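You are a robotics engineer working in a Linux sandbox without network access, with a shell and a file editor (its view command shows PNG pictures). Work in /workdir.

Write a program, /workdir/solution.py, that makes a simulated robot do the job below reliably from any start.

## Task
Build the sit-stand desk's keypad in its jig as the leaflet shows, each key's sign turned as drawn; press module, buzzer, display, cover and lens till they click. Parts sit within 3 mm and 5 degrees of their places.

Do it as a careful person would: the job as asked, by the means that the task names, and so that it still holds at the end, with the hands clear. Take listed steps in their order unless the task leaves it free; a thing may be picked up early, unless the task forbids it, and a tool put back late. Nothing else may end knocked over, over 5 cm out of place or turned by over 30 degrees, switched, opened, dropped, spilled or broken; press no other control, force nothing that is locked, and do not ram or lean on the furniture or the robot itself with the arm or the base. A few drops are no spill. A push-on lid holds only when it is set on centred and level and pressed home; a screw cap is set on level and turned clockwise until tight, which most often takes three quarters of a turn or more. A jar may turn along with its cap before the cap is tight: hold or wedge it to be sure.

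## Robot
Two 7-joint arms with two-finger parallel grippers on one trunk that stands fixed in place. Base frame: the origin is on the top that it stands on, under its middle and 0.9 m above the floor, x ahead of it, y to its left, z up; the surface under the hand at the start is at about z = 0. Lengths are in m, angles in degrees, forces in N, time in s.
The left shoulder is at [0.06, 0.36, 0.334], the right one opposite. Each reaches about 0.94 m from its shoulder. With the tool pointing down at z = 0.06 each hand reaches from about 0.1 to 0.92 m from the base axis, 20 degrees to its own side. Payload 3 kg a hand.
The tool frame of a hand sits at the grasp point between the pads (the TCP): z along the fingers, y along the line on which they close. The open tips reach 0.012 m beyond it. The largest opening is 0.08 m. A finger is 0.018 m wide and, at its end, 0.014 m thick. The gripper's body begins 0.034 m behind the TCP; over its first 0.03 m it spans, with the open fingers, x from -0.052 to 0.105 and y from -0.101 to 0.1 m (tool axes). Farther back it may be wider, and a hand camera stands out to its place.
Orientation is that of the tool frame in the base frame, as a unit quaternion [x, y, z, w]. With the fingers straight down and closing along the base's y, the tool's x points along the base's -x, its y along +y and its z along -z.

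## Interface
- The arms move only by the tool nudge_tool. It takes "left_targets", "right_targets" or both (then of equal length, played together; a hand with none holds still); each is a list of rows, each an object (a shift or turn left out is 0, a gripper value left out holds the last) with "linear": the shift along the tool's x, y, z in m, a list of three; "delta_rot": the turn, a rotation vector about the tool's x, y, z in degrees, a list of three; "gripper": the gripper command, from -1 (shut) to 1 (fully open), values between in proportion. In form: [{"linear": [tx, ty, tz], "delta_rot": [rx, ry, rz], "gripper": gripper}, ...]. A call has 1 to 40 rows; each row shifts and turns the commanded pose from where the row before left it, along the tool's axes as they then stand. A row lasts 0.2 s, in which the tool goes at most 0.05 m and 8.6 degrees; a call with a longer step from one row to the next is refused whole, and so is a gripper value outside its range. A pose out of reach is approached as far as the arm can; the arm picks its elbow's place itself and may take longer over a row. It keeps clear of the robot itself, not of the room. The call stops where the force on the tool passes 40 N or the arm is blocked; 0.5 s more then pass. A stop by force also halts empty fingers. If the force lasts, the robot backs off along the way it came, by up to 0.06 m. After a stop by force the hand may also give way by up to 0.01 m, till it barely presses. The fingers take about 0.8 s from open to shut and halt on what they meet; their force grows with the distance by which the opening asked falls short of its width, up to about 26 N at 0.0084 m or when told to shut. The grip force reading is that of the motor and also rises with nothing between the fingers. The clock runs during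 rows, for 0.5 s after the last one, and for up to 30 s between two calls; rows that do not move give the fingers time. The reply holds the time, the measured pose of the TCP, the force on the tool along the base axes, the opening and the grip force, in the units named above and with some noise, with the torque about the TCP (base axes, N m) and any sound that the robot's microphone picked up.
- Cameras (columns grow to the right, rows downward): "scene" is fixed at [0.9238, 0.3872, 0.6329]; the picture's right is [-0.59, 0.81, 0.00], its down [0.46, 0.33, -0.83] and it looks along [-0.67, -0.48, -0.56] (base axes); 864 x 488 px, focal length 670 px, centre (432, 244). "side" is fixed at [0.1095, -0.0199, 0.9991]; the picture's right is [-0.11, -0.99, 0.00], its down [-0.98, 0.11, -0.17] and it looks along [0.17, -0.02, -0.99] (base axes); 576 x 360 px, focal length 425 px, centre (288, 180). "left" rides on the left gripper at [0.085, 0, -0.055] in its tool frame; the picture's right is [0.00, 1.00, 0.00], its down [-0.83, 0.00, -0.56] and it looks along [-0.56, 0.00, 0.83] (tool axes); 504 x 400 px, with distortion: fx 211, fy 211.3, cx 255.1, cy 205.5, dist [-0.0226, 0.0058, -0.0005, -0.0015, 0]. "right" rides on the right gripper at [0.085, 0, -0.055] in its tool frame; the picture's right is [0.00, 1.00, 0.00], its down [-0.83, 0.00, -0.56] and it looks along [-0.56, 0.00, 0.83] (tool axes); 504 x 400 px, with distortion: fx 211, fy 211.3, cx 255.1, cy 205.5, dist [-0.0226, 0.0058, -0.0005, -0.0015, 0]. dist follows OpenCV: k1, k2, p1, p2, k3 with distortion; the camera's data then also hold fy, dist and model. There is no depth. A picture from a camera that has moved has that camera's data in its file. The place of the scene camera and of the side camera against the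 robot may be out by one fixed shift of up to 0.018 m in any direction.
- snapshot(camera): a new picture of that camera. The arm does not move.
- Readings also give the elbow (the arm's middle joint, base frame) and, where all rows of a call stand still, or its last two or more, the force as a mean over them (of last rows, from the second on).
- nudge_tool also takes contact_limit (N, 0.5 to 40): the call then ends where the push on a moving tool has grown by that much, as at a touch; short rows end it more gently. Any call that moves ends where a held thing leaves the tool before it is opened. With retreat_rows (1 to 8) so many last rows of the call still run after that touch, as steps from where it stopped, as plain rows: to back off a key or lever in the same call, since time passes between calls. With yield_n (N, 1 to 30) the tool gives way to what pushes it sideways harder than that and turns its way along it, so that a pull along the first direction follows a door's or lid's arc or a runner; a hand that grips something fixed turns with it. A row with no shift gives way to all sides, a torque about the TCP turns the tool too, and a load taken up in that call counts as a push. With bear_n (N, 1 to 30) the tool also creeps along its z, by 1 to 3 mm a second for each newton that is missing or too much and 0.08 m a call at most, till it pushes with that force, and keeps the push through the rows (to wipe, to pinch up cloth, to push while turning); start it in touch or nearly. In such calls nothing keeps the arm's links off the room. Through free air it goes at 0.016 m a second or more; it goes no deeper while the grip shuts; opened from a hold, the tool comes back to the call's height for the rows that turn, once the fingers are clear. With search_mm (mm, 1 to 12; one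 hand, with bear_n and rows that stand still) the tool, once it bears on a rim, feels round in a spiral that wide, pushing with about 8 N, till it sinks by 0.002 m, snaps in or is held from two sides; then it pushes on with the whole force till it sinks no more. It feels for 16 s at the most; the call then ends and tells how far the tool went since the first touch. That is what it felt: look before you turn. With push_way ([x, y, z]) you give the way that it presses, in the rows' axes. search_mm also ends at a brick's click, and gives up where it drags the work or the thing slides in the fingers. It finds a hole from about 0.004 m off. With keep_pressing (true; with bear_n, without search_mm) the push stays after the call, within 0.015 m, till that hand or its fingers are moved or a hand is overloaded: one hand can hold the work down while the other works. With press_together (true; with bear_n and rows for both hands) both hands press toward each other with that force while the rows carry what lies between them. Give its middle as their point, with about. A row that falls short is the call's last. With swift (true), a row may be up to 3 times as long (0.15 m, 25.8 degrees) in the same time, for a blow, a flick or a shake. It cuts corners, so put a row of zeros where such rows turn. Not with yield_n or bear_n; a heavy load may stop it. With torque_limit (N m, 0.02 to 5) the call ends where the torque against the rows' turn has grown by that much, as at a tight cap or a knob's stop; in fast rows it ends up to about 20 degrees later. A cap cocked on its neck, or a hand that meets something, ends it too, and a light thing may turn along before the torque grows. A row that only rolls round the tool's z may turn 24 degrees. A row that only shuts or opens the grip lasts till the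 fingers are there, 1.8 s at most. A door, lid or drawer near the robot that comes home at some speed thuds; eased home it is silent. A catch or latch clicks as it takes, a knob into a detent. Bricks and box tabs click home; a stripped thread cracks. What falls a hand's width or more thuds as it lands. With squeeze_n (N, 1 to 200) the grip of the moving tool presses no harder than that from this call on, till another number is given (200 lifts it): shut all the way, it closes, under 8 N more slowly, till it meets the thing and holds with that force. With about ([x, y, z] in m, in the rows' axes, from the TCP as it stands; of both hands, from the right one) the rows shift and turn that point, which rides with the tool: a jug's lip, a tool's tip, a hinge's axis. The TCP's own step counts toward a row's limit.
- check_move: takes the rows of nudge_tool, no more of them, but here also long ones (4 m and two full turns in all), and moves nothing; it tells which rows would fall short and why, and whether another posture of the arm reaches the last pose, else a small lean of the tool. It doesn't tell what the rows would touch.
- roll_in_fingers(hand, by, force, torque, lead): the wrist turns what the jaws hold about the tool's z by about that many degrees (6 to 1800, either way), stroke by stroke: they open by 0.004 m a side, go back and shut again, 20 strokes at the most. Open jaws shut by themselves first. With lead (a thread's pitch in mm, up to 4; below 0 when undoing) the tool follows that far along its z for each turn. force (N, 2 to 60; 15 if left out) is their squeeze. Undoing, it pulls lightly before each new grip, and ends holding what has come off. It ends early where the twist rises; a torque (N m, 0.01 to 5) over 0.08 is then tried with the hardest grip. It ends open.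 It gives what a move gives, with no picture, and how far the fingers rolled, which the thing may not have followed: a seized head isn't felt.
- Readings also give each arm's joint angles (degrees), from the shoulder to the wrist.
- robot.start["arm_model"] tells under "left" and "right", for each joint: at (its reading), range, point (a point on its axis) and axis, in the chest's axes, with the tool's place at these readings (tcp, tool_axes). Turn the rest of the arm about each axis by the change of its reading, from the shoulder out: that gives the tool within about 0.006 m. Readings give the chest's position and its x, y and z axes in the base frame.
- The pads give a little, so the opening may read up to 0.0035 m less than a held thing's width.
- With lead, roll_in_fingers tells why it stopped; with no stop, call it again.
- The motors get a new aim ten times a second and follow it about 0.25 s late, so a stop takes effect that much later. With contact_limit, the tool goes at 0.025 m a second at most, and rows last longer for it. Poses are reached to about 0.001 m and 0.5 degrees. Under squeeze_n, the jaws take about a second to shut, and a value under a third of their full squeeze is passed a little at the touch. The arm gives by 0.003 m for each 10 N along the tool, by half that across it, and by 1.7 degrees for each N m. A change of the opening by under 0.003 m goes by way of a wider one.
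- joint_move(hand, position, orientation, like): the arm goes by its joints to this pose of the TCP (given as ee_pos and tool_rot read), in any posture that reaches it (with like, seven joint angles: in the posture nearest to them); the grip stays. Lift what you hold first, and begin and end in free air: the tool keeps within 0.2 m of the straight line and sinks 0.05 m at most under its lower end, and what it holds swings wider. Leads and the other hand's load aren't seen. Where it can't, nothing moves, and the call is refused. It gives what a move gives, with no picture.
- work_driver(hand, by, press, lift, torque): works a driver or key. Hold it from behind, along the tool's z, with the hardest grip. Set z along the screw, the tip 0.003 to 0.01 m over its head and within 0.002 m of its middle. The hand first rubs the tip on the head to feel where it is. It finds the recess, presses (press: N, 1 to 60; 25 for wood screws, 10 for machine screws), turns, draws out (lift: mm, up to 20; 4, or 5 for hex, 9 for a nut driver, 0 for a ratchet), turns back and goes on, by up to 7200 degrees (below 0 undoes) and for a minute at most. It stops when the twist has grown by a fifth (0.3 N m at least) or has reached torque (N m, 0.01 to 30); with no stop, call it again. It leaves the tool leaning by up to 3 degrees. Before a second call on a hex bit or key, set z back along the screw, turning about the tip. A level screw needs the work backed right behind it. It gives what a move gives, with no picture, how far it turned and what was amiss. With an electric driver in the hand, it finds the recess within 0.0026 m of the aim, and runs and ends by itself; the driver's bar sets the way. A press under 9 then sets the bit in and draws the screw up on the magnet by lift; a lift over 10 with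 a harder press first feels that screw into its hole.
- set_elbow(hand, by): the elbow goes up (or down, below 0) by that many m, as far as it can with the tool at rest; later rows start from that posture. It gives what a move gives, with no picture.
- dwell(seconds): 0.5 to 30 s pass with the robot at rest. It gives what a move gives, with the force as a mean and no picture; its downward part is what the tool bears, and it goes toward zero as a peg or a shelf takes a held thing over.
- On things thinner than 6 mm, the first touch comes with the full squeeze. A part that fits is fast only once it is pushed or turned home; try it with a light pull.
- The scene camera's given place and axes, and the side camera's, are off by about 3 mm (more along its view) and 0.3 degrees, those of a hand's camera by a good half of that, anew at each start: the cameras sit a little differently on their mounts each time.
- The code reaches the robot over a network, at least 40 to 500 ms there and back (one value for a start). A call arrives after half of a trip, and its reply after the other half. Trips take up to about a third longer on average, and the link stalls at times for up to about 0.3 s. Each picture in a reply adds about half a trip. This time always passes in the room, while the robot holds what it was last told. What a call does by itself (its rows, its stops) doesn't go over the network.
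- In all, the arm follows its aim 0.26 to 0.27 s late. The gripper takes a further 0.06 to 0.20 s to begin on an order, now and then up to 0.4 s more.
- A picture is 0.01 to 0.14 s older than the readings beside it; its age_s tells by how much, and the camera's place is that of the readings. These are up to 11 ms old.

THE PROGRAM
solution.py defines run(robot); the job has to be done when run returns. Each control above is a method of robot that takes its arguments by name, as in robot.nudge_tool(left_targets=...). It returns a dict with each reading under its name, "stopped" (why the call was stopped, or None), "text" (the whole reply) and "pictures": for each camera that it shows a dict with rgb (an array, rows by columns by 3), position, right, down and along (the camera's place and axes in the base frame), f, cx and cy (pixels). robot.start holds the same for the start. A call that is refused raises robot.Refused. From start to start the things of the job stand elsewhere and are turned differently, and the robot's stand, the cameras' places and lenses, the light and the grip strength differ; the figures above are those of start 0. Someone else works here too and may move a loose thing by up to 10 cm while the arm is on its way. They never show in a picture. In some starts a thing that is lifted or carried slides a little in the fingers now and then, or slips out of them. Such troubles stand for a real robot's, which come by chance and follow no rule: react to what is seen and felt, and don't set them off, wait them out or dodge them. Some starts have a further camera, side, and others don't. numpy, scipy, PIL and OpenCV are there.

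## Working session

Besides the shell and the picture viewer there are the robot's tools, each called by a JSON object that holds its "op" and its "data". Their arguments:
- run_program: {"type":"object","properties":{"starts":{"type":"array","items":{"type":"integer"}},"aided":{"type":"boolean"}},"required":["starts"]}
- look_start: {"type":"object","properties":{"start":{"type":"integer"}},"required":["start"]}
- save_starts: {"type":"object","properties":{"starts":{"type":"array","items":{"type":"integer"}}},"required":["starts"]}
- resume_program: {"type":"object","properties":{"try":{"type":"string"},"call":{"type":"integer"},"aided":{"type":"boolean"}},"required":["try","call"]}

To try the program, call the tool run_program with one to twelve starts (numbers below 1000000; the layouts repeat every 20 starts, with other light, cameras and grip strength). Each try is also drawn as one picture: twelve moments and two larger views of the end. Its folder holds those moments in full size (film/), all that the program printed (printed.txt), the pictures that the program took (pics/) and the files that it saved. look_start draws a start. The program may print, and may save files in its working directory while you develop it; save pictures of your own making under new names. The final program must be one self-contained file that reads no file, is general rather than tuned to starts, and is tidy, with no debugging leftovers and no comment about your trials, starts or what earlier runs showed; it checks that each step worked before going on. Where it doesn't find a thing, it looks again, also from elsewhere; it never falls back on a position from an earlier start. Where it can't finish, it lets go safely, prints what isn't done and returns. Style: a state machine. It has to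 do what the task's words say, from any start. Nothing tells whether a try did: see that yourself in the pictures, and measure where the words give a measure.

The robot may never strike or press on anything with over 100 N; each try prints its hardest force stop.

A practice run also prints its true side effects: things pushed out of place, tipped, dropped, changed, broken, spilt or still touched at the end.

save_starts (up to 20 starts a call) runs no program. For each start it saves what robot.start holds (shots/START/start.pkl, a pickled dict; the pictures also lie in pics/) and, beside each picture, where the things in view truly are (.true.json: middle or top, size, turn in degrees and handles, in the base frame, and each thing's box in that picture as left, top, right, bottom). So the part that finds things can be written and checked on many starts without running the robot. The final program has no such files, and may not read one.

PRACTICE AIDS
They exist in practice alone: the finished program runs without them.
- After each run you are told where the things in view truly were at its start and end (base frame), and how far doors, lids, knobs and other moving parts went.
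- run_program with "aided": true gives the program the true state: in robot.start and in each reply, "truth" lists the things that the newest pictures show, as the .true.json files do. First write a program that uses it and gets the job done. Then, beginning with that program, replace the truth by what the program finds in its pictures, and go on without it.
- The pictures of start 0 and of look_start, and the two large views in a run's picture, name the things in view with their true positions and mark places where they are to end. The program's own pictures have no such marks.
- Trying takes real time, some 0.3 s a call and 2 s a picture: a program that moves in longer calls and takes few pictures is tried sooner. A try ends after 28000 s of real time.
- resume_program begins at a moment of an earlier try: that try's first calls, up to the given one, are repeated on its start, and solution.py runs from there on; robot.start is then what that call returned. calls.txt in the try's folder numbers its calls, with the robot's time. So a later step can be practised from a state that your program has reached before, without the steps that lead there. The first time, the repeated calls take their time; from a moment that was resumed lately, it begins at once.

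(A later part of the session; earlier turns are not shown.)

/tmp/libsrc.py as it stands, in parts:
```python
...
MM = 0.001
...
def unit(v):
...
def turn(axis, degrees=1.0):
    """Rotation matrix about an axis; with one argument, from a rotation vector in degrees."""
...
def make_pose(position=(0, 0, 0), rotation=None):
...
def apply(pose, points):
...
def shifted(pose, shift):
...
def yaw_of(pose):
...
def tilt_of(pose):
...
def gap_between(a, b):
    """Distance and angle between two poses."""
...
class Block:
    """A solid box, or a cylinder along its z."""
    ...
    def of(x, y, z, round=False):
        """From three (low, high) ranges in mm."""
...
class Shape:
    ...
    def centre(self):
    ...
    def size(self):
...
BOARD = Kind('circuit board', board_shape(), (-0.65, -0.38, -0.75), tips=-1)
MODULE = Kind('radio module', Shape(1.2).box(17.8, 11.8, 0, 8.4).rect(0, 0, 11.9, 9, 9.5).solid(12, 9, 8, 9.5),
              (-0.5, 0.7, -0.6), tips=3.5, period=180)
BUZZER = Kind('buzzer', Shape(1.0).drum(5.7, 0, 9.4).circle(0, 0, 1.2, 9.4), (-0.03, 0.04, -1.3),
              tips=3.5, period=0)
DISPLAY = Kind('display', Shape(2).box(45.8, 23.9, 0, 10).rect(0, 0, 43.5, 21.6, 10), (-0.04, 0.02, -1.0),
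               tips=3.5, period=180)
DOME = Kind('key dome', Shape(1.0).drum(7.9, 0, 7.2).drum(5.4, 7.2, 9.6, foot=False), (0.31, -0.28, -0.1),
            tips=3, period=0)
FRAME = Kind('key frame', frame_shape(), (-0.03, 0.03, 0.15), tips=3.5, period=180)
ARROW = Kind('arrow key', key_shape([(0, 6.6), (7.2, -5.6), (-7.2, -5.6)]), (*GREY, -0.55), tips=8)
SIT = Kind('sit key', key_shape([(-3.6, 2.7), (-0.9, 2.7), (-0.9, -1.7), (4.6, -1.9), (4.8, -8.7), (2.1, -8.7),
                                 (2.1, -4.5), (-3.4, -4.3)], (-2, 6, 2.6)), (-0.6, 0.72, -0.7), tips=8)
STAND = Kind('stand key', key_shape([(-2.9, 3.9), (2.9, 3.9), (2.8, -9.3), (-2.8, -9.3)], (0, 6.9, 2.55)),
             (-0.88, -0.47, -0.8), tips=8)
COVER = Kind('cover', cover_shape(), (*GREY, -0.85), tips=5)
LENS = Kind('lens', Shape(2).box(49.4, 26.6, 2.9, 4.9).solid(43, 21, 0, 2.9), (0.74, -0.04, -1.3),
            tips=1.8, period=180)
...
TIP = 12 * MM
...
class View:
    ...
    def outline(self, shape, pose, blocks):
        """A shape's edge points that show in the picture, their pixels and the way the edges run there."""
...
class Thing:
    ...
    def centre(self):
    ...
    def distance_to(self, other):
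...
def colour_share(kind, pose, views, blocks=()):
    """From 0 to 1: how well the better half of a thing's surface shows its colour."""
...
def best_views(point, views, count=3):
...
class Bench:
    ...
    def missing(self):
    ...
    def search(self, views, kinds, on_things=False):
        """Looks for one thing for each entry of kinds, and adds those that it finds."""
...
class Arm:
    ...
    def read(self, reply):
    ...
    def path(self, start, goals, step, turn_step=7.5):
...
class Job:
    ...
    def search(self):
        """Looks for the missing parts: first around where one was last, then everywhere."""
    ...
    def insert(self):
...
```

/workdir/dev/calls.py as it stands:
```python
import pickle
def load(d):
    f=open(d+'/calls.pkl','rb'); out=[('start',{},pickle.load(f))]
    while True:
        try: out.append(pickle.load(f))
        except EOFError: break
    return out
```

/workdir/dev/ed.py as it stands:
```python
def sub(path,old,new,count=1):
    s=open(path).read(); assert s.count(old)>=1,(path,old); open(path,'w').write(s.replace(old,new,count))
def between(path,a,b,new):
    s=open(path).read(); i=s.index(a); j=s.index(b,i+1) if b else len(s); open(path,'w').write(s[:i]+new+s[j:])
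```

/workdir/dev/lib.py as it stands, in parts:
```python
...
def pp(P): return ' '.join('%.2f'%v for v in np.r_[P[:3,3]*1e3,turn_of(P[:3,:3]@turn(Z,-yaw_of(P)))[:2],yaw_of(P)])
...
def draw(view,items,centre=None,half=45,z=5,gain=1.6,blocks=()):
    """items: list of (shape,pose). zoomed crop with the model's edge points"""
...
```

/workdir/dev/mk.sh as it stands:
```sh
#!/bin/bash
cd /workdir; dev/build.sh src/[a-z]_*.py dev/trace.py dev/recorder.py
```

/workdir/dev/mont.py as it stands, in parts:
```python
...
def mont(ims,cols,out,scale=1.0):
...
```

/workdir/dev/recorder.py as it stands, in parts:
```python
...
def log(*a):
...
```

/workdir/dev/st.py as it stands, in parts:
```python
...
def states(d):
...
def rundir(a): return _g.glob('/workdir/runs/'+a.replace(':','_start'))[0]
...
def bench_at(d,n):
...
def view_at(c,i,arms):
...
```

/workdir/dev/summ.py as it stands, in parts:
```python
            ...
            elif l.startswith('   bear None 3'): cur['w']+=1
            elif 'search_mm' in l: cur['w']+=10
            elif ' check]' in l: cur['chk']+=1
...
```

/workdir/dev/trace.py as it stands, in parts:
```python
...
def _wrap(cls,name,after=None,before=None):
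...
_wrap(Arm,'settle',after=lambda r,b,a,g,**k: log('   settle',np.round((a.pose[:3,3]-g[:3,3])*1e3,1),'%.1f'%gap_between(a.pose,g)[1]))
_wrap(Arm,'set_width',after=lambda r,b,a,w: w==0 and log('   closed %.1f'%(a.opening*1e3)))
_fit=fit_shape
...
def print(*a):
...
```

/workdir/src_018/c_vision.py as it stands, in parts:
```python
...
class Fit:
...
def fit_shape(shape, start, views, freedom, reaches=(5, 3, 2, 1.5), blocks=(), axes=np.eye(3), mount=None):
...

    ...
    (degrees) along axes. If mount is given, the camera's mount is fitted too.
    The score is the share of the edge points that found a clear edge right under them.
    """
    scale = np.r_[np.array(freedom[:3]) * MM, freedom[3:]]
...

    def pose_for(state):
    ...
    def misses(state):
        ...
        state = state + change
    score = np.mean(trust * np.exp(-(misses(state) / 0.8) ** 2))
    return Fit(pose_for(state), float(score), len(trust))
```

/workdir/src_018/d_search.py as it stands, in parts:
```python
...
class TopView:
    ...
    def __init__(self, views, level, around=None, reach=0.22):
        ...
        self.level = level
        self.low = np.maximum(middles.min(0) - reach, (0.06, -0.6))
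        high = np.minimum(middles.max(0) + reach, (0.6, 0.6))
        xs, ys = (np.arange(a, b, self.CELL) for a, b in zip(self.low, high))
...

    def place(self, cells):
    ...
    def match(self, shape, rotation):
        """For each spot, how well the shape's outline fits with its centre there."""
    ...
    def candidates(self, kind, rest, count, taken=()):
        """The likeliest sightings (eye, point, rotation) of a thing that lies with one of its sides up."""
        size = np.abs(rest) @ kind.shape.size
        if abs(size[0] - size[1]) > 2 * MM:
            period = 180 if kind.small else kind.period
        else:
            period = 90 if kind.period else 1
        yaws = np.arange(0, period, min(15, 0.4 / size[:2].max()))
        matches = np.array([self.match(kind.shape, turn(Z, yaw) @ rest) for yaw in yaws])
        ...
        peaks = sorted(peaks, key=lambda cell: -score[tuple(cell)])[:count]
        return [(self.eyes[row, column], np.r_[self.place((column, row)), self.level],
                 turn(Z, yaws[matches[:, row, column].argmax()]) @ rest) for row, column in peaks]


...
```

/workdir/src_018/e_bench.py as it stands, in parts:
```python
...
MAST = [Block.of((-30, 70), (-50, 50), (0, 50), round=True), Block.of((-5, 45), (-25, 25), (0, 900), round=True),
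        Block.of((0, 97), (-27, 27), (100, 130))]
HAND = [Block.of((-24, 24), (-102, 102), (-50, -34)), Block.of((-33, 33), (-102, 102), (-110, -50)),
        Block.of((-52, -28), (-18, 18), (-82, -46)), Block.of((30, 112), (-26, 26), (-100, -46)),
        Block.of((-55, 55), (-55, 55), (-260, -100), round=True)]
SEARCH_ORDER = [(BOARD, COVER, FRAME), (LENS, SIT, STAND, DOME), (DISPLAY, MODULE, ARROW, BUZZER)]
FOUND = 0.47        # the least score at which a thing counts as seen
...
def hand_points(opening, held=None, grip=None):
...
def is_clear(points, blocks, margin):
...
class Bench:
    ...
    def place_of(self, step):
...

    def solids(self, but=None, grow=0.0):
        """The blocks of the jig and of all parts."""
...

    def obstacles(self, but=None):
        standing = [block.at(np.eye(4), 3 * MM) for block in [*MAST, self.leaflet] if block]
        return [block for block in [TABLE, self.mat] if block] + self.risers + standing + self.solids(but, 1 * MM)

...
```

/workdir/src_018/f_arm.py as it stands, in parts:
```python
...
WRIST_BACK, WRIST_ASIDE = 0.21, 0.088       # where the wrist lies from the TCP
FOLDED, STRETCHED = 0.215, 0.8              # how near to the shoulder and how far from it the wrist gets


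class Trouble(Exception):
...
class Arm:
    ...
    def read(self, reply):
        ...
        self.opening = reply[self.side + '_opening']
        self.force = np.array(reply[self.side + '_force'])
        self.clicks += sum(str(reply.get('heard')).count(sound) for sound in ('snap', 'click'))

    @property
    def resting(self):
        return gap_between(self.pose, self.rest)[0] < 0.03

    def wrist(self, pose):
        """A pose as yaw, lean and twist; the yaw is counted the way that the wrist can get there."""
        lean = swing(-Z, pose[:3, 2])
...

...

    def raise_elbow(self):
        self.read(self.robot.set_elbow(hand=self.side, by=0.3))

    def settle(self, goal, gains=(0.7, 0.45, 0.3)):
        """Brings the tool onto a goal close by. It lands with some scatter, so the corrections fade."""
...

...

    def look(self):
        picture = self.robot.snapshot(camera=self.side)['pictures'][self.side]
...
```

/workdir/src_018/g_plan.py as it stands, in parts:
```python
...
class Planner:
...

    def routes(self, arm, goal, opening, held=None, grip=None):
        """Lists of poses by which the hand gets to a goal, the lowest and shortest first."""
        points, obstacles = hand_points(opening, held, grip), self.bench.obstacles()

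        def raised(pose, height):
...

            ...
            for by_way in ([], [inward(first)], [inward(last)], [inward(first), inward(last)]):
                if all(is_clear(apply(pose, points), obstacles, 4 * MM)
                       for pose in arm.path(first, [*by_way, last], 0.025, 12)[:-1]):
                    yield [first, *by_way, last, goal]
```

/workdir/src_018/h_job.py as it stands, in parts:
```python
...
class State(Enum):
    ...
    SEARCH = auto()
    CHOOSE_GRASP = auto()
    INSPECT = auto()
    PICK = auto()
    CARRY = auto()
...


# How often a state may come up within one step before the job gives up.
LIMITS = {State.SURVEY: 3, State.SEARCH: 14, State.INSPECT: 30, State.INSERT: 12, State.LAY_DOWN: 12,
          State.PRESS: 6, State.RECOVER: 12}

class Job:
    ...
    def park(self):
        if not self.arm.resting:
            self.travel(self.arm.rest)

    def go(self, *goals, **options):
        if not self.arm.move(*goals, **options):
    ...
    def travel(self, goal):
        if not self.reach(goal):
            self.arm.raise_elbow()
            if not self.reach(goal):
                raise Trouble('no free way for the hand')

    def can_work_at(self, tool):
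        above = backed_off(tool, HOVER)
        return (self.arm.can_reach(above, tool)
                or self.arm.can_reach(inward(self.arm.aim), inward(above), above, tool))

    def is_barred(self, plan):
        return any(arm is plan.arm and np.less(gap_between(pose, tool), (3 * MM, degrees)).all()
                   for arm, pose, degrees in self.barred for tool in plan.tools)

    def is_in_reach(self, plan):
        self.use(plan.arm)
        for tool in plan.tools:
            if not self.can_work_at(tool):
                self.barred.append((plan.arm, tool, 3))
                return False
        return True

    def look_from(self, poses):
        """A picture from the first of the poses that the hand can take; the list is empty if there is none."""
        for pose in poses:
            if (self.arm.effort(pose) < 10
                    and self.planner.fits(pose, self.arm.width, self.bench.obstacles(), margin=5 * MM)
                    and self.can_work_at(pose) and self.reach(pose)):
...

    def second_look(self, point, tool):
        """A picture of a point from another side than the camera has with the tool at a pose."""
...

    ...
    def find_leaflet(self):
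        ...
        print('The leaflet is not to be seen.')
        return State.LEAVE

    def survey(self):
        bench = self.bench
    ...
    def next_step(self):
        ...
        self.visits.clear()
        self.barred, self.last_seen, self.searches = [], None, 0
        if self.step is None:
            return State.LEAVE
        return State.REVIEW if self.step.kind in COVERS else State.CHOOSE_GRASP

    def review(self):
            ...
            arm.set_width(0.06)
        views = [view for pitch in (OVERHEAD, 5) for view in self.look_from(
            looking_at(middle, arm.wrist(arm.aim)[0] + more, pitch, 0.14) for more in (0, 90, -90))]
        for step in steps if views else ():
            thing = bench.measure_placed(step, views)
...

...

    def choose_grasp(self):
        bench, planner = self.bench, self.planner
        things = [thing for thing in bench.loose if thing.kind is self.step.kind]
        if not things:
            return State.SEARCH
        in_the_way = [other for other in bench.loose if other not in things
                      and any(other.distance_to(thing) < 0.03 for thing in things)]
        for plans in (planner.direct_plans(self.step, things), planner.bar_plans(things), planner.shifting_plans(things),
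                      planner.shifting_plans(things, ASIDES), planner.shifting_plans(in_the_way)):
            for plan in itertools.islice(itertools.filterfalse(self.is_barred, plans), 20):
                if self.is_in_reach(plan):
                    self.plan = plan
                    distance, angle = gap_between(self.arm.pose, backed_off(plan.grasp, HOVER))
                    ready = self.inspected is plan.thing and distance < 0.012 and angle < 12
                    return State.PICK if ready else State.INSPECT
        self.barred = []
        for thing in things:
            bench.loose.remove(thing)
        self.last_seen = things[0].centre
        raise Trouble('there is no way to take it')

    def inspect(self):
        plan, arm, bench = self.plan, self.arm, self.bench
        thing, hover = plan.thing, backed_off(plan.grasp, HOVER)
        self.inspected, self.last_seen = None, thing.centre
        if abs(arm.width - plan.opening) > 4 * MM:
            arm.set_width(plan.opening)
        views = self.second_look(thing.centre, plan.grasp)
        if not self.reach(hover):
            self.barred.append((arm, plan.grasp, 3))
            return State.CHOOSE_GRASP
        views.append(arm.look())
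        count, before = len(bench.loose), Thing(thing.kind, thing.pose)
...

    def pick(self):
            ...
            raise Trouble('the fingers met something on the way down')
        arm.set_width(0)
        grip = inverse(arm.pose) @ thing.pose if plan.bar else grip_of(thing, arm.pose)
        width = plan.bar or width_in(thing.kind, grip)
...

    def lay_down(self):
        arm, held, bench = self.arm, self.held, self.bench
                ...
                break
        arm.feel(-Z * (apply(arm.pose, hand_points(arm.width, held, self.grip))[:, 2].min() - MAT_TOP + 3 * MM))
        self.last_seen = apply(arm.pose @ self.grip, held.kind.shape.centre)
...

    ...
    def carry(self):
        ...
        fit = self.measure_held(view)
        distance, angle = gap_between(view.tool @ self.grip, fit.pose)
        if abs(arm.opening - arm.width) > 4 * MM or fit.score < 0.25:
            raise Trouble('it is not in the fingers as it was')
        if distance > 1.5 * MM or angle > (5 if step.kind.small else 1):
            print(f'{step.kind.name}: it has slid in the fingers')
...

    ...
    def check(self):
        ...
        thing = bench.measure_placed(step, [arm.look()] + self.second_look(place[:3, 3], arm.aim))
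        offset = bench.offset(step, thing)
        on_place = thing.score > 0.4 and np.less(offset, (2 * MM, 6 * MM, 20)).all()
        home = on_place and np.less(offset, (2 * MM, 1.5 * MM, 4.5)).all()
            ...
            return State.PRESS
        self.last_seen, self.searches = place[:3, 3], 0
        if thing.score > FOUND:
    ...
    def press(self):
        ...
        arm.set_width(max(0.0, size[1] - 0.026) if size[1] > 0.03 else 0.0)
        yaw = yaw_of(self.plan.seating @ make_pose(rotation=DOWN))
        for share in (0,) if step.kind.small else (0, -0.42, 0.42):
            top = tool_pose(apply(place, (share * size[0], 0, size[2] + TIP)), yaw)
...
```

```bash
cd /workdir && cat > dev/sv.py <<'EOF'
# redo the survey's search offline and compare with the truth: python3 dev/sv.py 018:22 ...
exec(open('/workdir/dev/st.py').read())
import json,re
KINDS={'circuit board':BOARD,'radio module':MODULE,'buzzer':BUZZER,'height display':DISPLAY,'key dome':DOME,'key frame':FRAME,'arrow keycap':ARROW,'sit keycap':SIT,'stand keycap':STAND,'keypad cover':COVER,'display lens':LENS}
def true_things(s):
    T={}
    for f in _g.glob(f'/workdir/shots/{s%20}/pics/*.true.json'):
        for t in json.load(open(f))['things']:
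            if t['name'] in KINDS: T[t['name'],tuple(t['centre'])]=t
    return [(KINDS[t['name']],np.array(t['centre'])) for t in T.values()]
def survey(a):
    d=rundir(a); c=load(d); n=states(d)[0][0]; b,arms=bench_at(d,n)
    s0=int(re.search(r'SURVEY #(\d+)',open(d+'/log.txt').read())[1])
    V=[view_at(c,i,arms) for i in range(s0,n) if c[i][0]=='snapshot']
    V=[v for v in V if v.eye[2]>0.2 and v.camera[2,2]<-0.99]
    b.loose=[]; b.risers=[]
    return b,arms,V
if __name__=='__main__':
  for a in sys.argv[1:]:
    b,arms,V=survey(a); T=true_things(int(a.split(':')[1])); t0=time.time()
    b.search(V,b.missing()); out=[]
    for t in b.loose:
        dist=min([np.linalg.norm(t.centre[:2]-p[:2]) for k,p in T if k is t.kind],default=9)
        W=best_views(t.centre,V); n=[len(v.outline(t.kind.shape,t.pose,())[0]) for v in W]
        txt='%s %.2f n%s c%.2f t%.0f'%(t.kind.name.split()[-1],t.score,n,colour_share(t.kind,t.pose,W),tilt_of(t.pose))
        if dist>0.008: out.append('FALSE '+txt+' '+pp(t.pose))
        elif t.score<0.6 or len(W)<2 or '-v' in sys.argv: out.append(txt)
    print(a,len(V),'missing',[k.name for k in b.missing()],'|',' | '.join(out),'%.0fs'%(time.time()-t0),flush=True)
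EOF
python3 dev/sv.py 018:22 018:20 018:29 018:24
```

```text
018:22 36 missing [] | FALSE dome 0.79 n[69, 69, 69] c0.57 t107 166.41 62.82 25.86 0.15 106.96 89.90 23s
018:20 18 missing [] |  20s
018:29 18 missing [] |  21s
018:24 18 missing [] | FALSE dome 0.67 n[67, 67, 69] c0.52 t106 283.04 94.98 29.72 0.44 -105.99 90.21 | key 0.59 n[178, 178, 146] c0.93 t0 23s
```

```bash
cd /workdir && cat > /tmp/q.py <<'EOF'
exec(open('/workdir/dev/sv.py').read().split("if __name__")[0])
ims=[]
for a,p in (('018:22',(0.166,0.063)),('018:24',(0.283,0.095))):
    b,arms,V=survey(a); b.search(V,b.missing())
    t=min([t for t in b.loose if t.kind is DOME],key=lambda t:np.linalg.norm(t.centre[:2]-p))
    for v in best_views(t.centre,V):
        ims.append(draw(v,[(DOME.shape,t.pose)],centre=t.centre,half=25,z=5)); ims.append(draw(v,[(None,t.pose)],centre=t.centre,half=25,z=5))
    print(pp(b.jig),t.centre)
mont(ims,6,'/tmp/a.png')
EOF
python3 /tmp/q.py
```

```text
200.28 100.15 16.00 0.00 0.00 -90.15 [0.17100041 0.06281273 0.02445818]
249.58 49.94 16.00 0.00 0.00 -89.95 [0.27843024 0.09496225 0.0283986 ]
```

View /tmp/a.png

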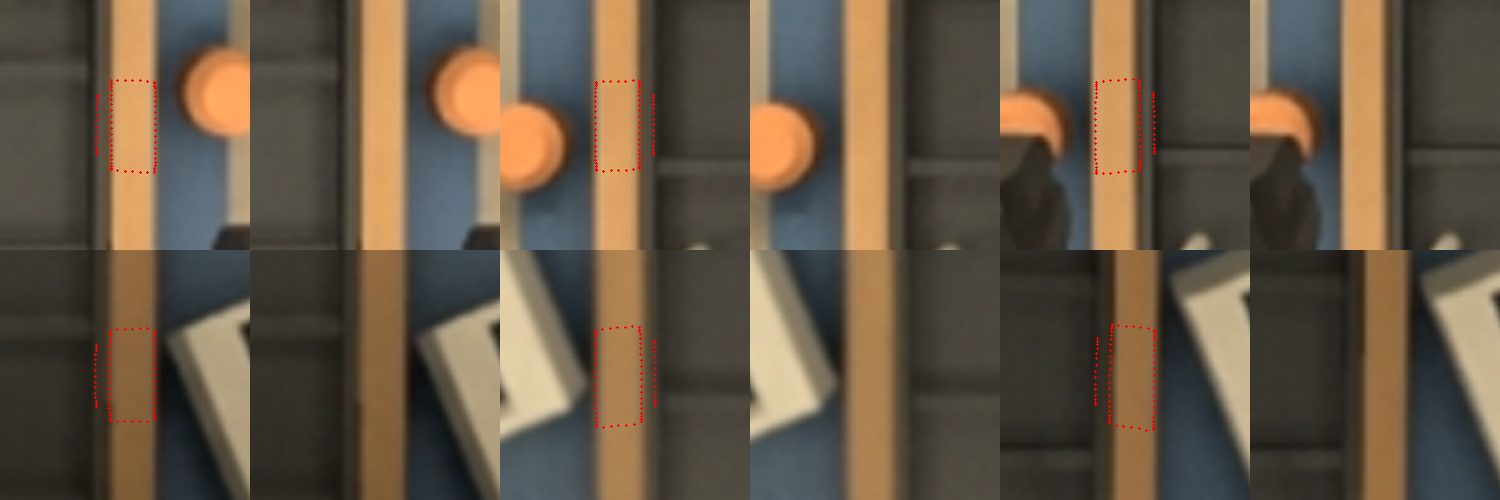

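```bash
cd /workdir && cat > /tmp/e.py <<'EOF'
import sys; sys.path.insert(0,'/workdir/dev')
from ed import *
p='src/c_vision.py'
sub(p,'''    score = np.mean(trust * np.exp(-(misses(state) / 0.8) ** 2))
    return Fit(pose_for(state), float(score), len(trust))
''','''    found = trust * np.exp(-(misses(state) / 0.8) ** 2)
    ways = (np.concatenate([match[3] for match in matches]) @ [[1, 0.7, 0, -0.7], [0, 0.7, 1, 0.7]]) ** 4
    weakest = ((found @ ways + 1) / (ways.sum(0) + 1)).min()
    return Fit(pose_for(state), float(min(found.mean(), weakest + 0.25)), len(found))
''')
sub(p,'''    The score is the share of the edge points that found a clear edge right under them.
''','''    The score is the share of the edge points that found a clear edge right under them;
    it is less if those of one direction found none.
''')
p='src/d_search.py'
sub(p,'''        size = np.abs(rest) @ kind.shape.size
        if abs(size[0] - size[1]) > 2 * MM:
            period = 180 if kind.small else kind.period
        else:
            period = 90 if kind.period else 1
        yaws''','''        size, upright = np.abs(rest) @ kind.shape.size, rest[2, 2] > 0.5
        if not kind.small:
            period = kind.period
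        elif upright and abs(size[0] - size[1]) < MM:
            period = 90 if kind.period else 1
        else:
            period = 180
        yaws''')
sub(p,'''        return [(self.eyes[row, column], np.r_[self.place((column, row)), self.level],
                 turn(Z, yaws[matches[:, row, column].argmax()]) @ rest) for row, column in peaks]
''','''        doubts = (0, 90) if not upright and abs(size[0] - size[1]) < 3 * MM else (0,)
        return [(self.eyes[row, column], np.r_[self.place((column, row)), self.level],
                 turn(Z, yaws[matches[:, row, column].argmax()] + more) @ rest)
                for row, column in peaks for more in doubts]
''')
sub(p,'''        self.low = np.maximum(middles.min(0) - reach, (0.06, -0.6))
        high = np.minimum(middles.max(0) + reach, (0.6, 0.6))''','''        self.low = np.maximum(middles.min(0) - reach, (0.06, -0.57))
        high = np.minimum(middles.max(0) + reach, (0.6, 0.57))''')
EOF
python3 /tmp/e.py; (python3 dev/sv.py 018:22 018:20 018:29 018:24 018:21 018:23 &  python3 dev/sv.py 018:25 018:26 018:27 018:28 018:30 018:31; wait)
```

```text
018:25 18 missing [] |  23s
018:22 36 missing [] |  23s
018:26 18 missing [] | dome 0.59 n[83, 111, 112] c0.98 t0 21s
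018:20 18 missing [] |  21s
018:27 18 missing [] |  20s
018:29 18 missing [] |  20s
018:28 18 missing [] |  20s
018:24 18 missing [] | key 0.59 n[178, 178, 146] c0.93 t0 19s
018:21 18 missing ['display'] | FALSE buzzer 0.71 n[70, 71, 70] c0.57 t92 282.57 -82.02 14.69 -7.65 -92.17 85.32 | FALSE key 0.50 n[147, 151, 186] c0.86 t180 299.04 -83.47 24.70 -177.47 30.05 -105.20 19s
018:30 36 missing [] | frame 0.54 n[316, 284, 316] c0.93 t0 | dome 0.60 n[98, 99, 110] c0.98 t0 | display 0.56 n[160, 176, 111] c0.67 t0 20s
018:31 18 missing [] |  18s
018:23 18 missing [] | display 0.60 n[128, 160, 176] c0.64 t0 19s
```

```bash
cd /workdir && grep -n found runs/018_start21/log.txt | head -20; cat > /tmp/q.py <<'EOF'
exec(open('/workdir/dev/sv.py').read().split("if __name__")[0])
ims=[]
_r=recognise
def recognise(kind,starts,views,*a,**k):
    t=_r(kind,starts,views,*a,**k)
    if kind in (DISPLAY,BUZZER,ARROW): print(kind.name,pp(t.pose),'%.2f'%t.score)
    return t
for a,p in (('018:21',(0.2826,-0.082)),):
    b,arms,V=survey(a); b.search(V,b.missing())
    t=min([t for t in b.loose if t.kind is BUZZER],key=lambda t:np.linalg.norm(t.centre[:2]-p))
    u=min([t for t in b.loose if t.kind is ARROW],key=lambda t:np.linalg.norm(t.centre[:2]-p))
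    for v in best_views(t.centre,V):
        ims.append(draw(v,[(BUZZER.shape,t.pose),(ARROW.shape,u.pose)],centre=t.centre,half=40,z=5)); ims.append(draw(v,[(None,t.pose)],centre=t.centre,half=40,z=5))
    print([(k.name,p) for k,p in true_things(21) if k in (DISPLAY,BUZZER,ARROW)])
mont(ims,3,'/tmp/a.png')
EOF
python3 /tmp/q.py
```

```text
6:   found key frame 244.67 358.88 8.87 0.00 -0.00 6.58 0.91
7:   found circuit board 429.67 184.82 17.21 -0.00 0.00 -89.81 0.84
8:   found cover 429.68 -84.58 9.42 -0.06 0.79 -89.84 0.67
9:   found key dome 336.88 245.99 9.26 0.00 -0.00 0.00 0.73
10:   found key dome 238.84 280.76 8.92 -0.00 0.00 -0.00 0.72
11:   found key dome 388.80 57.05 9.10 0.00 0.00 -0.00 0.71
12:   found sit key 427.81 52.16 9.17 -0.00 0.00 -102.94 0.70
13:   found lens 340.10 -211.78 17.01 0.00 0.00 90.44 0.68
14:   found key dome 373.91 5.87 9.14 -0.00 0.00 0.00 0.66
15:   found stand key 371.01 -111.78 9.11 0.00 -0.00 26.00 0.65
16:   found radio module 338.70 106.80 9.09 -0.00 -0.00 54.42 0.72
17:   found buzzer 324.72 45.10 9.18 -0.00 0.00 0.00 0.70
18:   found arrow key 353.18 -51.90 9.02 0.00 -0.00 -41.83 0.68
19:   found display 290.25 -83.85 9.10 0.00 0.00 174.58 0.67
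312:   found arrow key 265.07 -309.32 0.82 -0.00 -0.00 -171.24 0.62
display 290.24 -83.86 9.10 0.00 0.00 174.60 0.67
display 488.84 190.87 14.21 21.05 -148.45 107.31 0.28
display 488.73 171.45 15.24 35.63 -151.64 118.53 0.26
display 547.54 -502.67 0.50 -0.00 0.00 71.56 0.23
display 498.21 38.39 12.43 -6.52 89.76 94.15 0.30
display 544.69 -383.21 12.46 15.82 88.60 79.88 0.23
display 497.09 55.74 12.42 -5.27 89.85 93.35 0.28
display 543.42 -390.55 12.45 16.68 88.44 79.32 0.22
display 261.73 -78.39 31.91 0.62 89.40 0.28 0.25
display 295.37 -83.67 32.01 -1.31 -89.99 179.17 0.37
display 292.66 -83.39 31.98 -2.65 -89.96 178.31 0.45
display 286.61 -82.86 31.90 -0.94 -90.00 179.40 0.41
arrow key 299.04 -83.47 24.70 -177.47 30.05 -105.20 0.50
arrow key 280.24 -82.55 8.97 -0.00 -0.00 87.07 0.51
arrow key 353.18 -51.90 9.02 0.00 -0.00 -41.83 0.68
arrow key 264.50 -308.60 0.54 -0.00 -0.00 172.46 0.33
arrow key 65.98 -277.84 0.48 0.00 0.00 -163.87 0.27
arrow key 282.55 -82.89 21.99 -18.18 -88.15 -11.65 0.40
arrow key 289.72 -97.27 22.11 -88.02 18.80 77.95 0.45
arrow key 293.13 -89.74 22.39 -89.67 7.74 175.06 0.48
arrow key 333.07 109.23 21.95 49.67 75.05 -33.50 0.14
arrow key 585.14 -344.88 13.59 -87.59 20.70 -13.30 0.23
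buzzer 324.72 45.10 9.18 -0.00 0.00 0.00 0.70
buzzer 300.38 -89.83 17.73 175.10 0.94 0.62 0.56
buzzer 289.87 -88.92 18.42 160.42 81.65 53.95 0.53
buzzer 302.08 -80.40 18.41 177.48 30.01 19.19 0.53
buzzer 307.09 -82.32 14.54 -1.44 -89.99 89.09 0.53
buzzer 302.43 -85.89 14.63 89.44 -9.99 173.63 0.58
buzzer 282.57 -82.02 14.69 -7.65 -92.17 85.32 0.71
buzzer 275.52 -83.28 14.62 89.22 -11.85 172.43 0.52
buzzer 325.67 49.39 14.72 88.40 -16.89 169.18 0.49
buzzer 329.52 43.76 14.56 -22.85 -87.05 -104.71 0.50
buzzer 344.94 105.06 14.69 -52.31 -73.24 54.46 0.25
buzzer 341.27 111.76 14.72 78.39 -44.22 150.57 0.26
[('arrow key', array([ 0.353, -0.052,  0.016])), ('arrow key', array([ 0.265, -0.31 ,  0.008])), ('buzzer', array([0.325, 0.045, 0.013])), ('display', array([ 0.29 , -0.084,  0.013]))]
```

View /tmp/a.png

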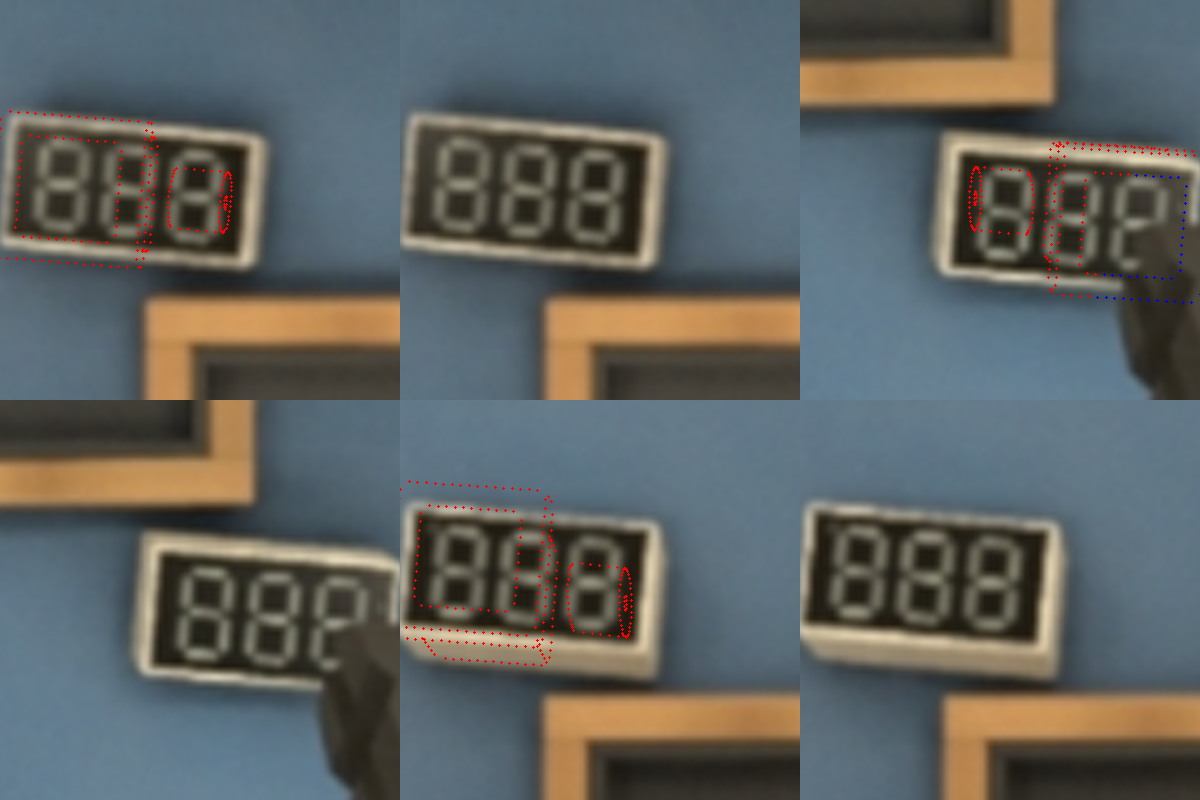

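```bash
cd /workdir && cat > /tmp/e.py <<'EOF'
import sys; sys.path.insert(0,'/workdir/dev')
from ed import *
p='src/e_bench.py'
sub(p,"SEARCH_ORDER = [(BOARD, COVER, FRAME), (LENS, SIT, STAND, DOME), (DISPLAY, MODULE, ARROW, BUZZER)]",
"SEARCH_ORDER = [(BOARD, COVER, FRAME), (LENS, DISPLAY, SIT, STAND, DOME), (MODULE, ARROW), (BUZZER,)]")
sub(p,'''    def solids(self, but=None''','''    def is_on_place(self, step, thing):
        """Whether a thing lies over a step's place, if not yet home."""
        return np.less(self.offset(step, thing), (2 * MM, 6 * MM, 20)).all()

    def solids(self, but=None''')
sub(p,'''HAND = [Block''','''SURROUNDINGS = [Block.of((-1000, 2000), (side * 610, side * 2000), (0, 100)) for side in (-1, 1)]
HAND = [Block''')
sub(p,"for block in [*MAST, self.leaflet] if block]","for block in [*MAST, *SURROUNDINGS, self.leaflet] if block]")

p='src/f_arm.py'
sub(p,'''FOLDED, STRETCHED = 0.215, 0.8              # how near to the shoulder and how far from it the wrist gets
''','''FOLDED, STRETCHED = 0.215, 0.8              # how near to the shoulder and how far from it the wrist gets
EASY_POSTURE = [0, -10, 0, 140, 0, 50, 0]
''')
sub(p,'''        self.force = np.array(reply[self.side + '_force'])
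''','''        self.force = np.array(reply[self.side + '_force'])
        self.joints = reply[self.side + '_joint angles']
''')
sub(p,'''    def wrist(self, pose):''','''    @property
    def wound_up(self):
        """Whether the upper arm or the forearm is rolled so far round that little is in reach."""
        return max(abs(self.joints[2]), abs(self.joints[4])) > 110

    def wrist(self, pose):''')
between(p,'''    def raise_elbow(self):''','''    def settle(''','''    def move_by_joints(self, goal):
        """Goes to a pose in free air, into an easy posture."""
        orientation = Rotation.from_matrix(goal[:3, :3]).as_quat().tolist()
        try:
            self.read(self.robot.joint_move(hand=self.side, position=goal[:3, 3].tolist(),
                                            orientation=orientation, like=EASY_POSTURE))
        except self.robot.Refused:
            return
        self.aim = self.pose

''')
sub(p,'''    def look(self):''','''    def grip(self):
        """Closes the fingers gently on a thing, and then with the full squeeze."""
        self.send([{'gripper': -1}], self.aim, squeeze_n=6)
        self.send([{'gripper': -1}, {}], self.aim, squeeze_n=200)

    def look(self):''')

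p='src/g_plan.py'
sub(p,'''    def routes(self, arm''','''    def is_free_way(self, arm, start, goals, points, margin=4 * MM):
        obstacles = self.bench.obstacles()
        return all(is_clear(apply(pose, points), obstacles, margin) for pose in arm.path(start, goals, 0.025, 12)[:-1])

    def routes(self, arm''')
sub(p,"        points, obstacles = hand_points(opening, held, grip), self.bench.obstacles()\n","        points = hand_points(opening, held, grip)\n")
sub(p,'''                if all(is_clear(apply(pose, points), obstacles, 4 * MM)
                       for pose in arm.path(first, [*by_way, last], 0.025, 12)[:-1]):
''','''                if self.is_free_way(arm, first, [*by_way, last], points):
''')

p='src/h_job.py'
sub(p,'''        if not self.reach(goal):
            self.arm.raise_elbow()
            if not self.reach(goal):
                raise Trouble('no free way for the hand')
''','''        if not self.reach(goal):
            self.unwind()
            if not self.reach(goal):
                raise Trouble('no free way for the hand')

    def unwind(self):
        """Lifts the hand into the open as far as the arm lets it, and there takes up an easy posture."""
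        arm, points = self.arm, hand_points(self.arm.width, self.held, self.grip)
        middle = tool_pose((0.38, 0.2 * arm.sign, 0.3), 0)
        for share in (0, 0.5, 1, 0, 1):
            way = middle[:3, 3] - arm.aim[:3, 3]
            goal = shifted(arm.aim, way * [share, share, max(share, 0.3)])
            if np.linalg.norm(way) > 0.02 and self.planner.is_free_way(arm, arm.aim, [goal], points, MM):
                arm.move(goal)
        if arm.pose[2, 3] > 0.15:
            arm.move_by_joints(middle)

    def loosen(self):
        if self.arm.wound_up:
            self.unwind()
''')
sub(p,'''        if not self.arm.resting:
            self.travel(self.arm.rest)
''','''        if not self.arm.resting:
            self.loosen()
            self.travel(self.arm.rest)
''')
sub(p,'''        """A picture from the first of the poses that the hand can take; the list is empty if there is none."""
        for pose in poses:
            if (self.arm.effort(pose) < 10
''','''        """A picture from the first of the poses that the hand can take; the list is empty if there is none."""
        for pose in poses:
            if (self.arm.effort(pose) < 3
''')
sub(p,'''    def second_look(self''','''    def look_at(self, point, pitch):
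        yaw = self.arm.wrist(self.arm.aim)[0]
        return self.look_from(looking_at(point, yaw + more, pitch, 0.14) for more in (0, 90, -90))

    def second_look(self''')
sub(p,'''        views = [view for pitch in (OVERHEAD, 5) for view in self.look_from(
            looking_at(middle, arm.wrist(arm.aim)[0] + more, pitch, 0.14) for more in (0, 90, -90))]
''','''        views = self.look_at(middle, OVERHEAD) + self.look_at(middle, 5)
''')
sub(p,'''        self.barred, self.last_seen, self.searches = [], None, 0
        if self.step is None:
            return State.LEAVE
''','''        self.barred, self.last_seen, self.searches = [], None, 0
        if self.step is None:
            return State.LEAVE
        self.loosen()
''')
sub(p,'''            return State.LEAVE
        if self.searches == 1 and''','''            return State.LEAVE
        self.loosen()
        if self.searches == 1 and''')
between(p,'''    def choose_grasp(self):''','''    def inspect(self):''','''    def choose_grasp(self):
        bench, planner, step = self.bench, self.planner, self.step
        things = [thing for thing in bench.loose if thing.kind is step.kind]
        if not things:
            return State.SEARCH
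        for thing in things:
            if self.presses == 0 and bench.is_on_place(step, thing) and self.look_at(thing.centre, 10):
                bench.loose.remove(thing)
                self.clicks_before = self.arm.clicks
                return State.CHECK
        in_the_way = [other for other in bench.loose if other not in things
                      and any(other.distance_to(thing) < 0.03 for thing in things)]
        for plans in (planner.direct_plans(step, things), planner.bar_plans(things), planner.shifting_plans(things),
                      planner.shifting_plans(things, ASIDES), planner.shifting_plans(in_the_way)):
            for plan in itertools.islice(itertools.filterfalse(self.is_barred, plans), 20):
                if self.is_in_reach(plan):
                    self.plan = plan
                    distance, angle = gap_between(self.arm.pose, backed_off(plan.grasp, HOVER))
                    ready = self.inspected is plan.thing and distance < 0.012 and angle < 12
                    return State.PICK if ready else State.INSPECT
        self.last_seen = things[0].centre
        return State.RECONSIDER

    def reconsider(self):
        """With no way to take a part, starts afresh: from an easy posture, and with a new look at it."""
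        print(f'{self.step.kind.name}: there is no way to take it')
        self.unwind()
        self.bench.loose = [thing for thing in self.bench.loose if thing.kind is not self.step.kind]
        self.barred, self.searches = [], 0
        return State.SEARCH

''')
sub(p,'''    CHOOSE_GRASP = auto()
''','''    CHOOSE_GRASP = auto()
    RECONSIDER = auto()
''')
sub(p,'''State.SEARCH: 14, State.INSPECT: 30, State.INSERT: 12, State.LAY_DOWN: 12,
          State.PRESS: 6, State.RECOVER: 12}''','''State.SEARCH: 14, State.RECONSIDER: 4, State.INSPECT: 30, State.INSERT: 12,
          State.LAY_DOWN: 12, State.CHECK: 16, State.RECOVER: 12}''')
sub(p,"        self.barred, self.last_seen, self.searches = [], None, 0\n","        self.barred, self.last_seen, self.searches, self.presses = [], None, 0, 0\n")
sub(p,'''        for tool in plan.tools:
            if not self.can_work_at(tool):
                self.barred.append((plan.arm, tool, 3))
                return False
        return True
''','''        for tool in [plan.grasp] if self.inspected is plan.thing else plan.tools:
            if not self.can_work_at(tool):
                self.barred.append((plan.arm, tool, 3))
                return False
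        return True
''')
sub(p,'''        arm.set_width(0)
        grip = inverse''','''        bite = apply(thing.pose, thing.kind.shape.skin)[:, 2].max() - apply(plan.grasp, TIP * Z)[2]
        if bite < 2 * MM:
            arm.feel((bite - 2.6 * MM) * Z, limit=2, step=MM)
        arm.grip()
        grip = inverse''')
between(p,'''    def lay_down(self):''','''        arm.feel(-Z * (apply''','''    def reach_free_spot(self):
        layings = self.planner.layings(self.arm, self.held, self.grip, self.arm.width)
        return any(self.arm.effort(tool) < 6 and self.can_work_at(tool) and self.reach(shifted(tool, 12 * MM * Z))
                   for tool in itertools.islice(layings, 16))

    def lay_down(self):
        arm, held, bench = self.arm, self.held, self.bench
        if not self.reach_free_spot():
            self.unwind()
            if not self.reach_free_spot():
                raise Trouble('there is no free spot to lay it on')
''')
sub(p,'''        distance, angle = gap_between(view.tool @ self.grip, fit.pose)
''','''        expected, centre = view.tool @ self.grip, step.kind.shape.centre
        distance, angle = gap_between(expected, fit.pose)
        if step.kind.small:
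            rays = unit(np.array([apply(expected, centre), apply(fit.pose, centre)]) - view.eye)
            distance = np.linalg.norm(rays[1] - rays[0]) * np.linalg.norm(expected[:3, 3] - view.eye)
''')
sub(p,"if distance > 1.5 * MM or angle > (5 if step.kind.small else 1):","if distance > 1.7 * MM or angle > (10 if step.kind.small else 1):")
between(p,'''        offset = bench.offset(step, thing)
        on_place''','''        self.last_seen, self.searches = place''','''        on_place = thing.score > 0.4 and bench.is_on_place(step, thing)
        home = on_place and np.less(bench.offset(step, thing), (2 * MM, 1.5 * MM, 4.5)).all()
        if (arm.clicks > self.clicks_before or home and self.presses == 2) if step.clicks else home:
            bench.record(step, thing.pose if home else bench.place_of(step))
            return State.NEXT_STEP
        if on_place and self.presses < 2:
            return State.PRESS
''')
sub(p,"        yaw = yaw_of(self.plan.seating @ make_pose(rotation=DOWN))\n","        yaw = min((yaw_of(place), yaw_of(place) + 180), key=lambda yaw: arm.effort(tool_pose(place[:3, 3], yaw)))\n")
sub('dev/trace.py','''_wrap(Arm,'set_width',after=lambda r,b,a,w: w==0 and log('   closed %.1f'%(a.opening*1e3)))''','''_wrap(Arm,'grip',after=lambda r,b,a: log('   closed %.1f'%(a.opening*1e3)))
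_wrap(Job,'unwind',before=lambda j:(pp(j.arm.pose@make_pose(rotation=DOWN)),np.round(j.arm.joints)),after=lambda r,b,j: log('   unwound',j.arm.side,*b,'->',pp(j.arm.pose@make_pose(rotation=DOWN)),np.round(j.arm.joints)))''')
sub('dev/summ.py',"elif 'search_mm' in l","elif l.startswith('   unwound'): cur['p'].append('unw')\n            elif 'search_mm' in l")
EOF
python3 /tmp/e.py; dev/mk.sh
```

```text
2025 solution.py
```

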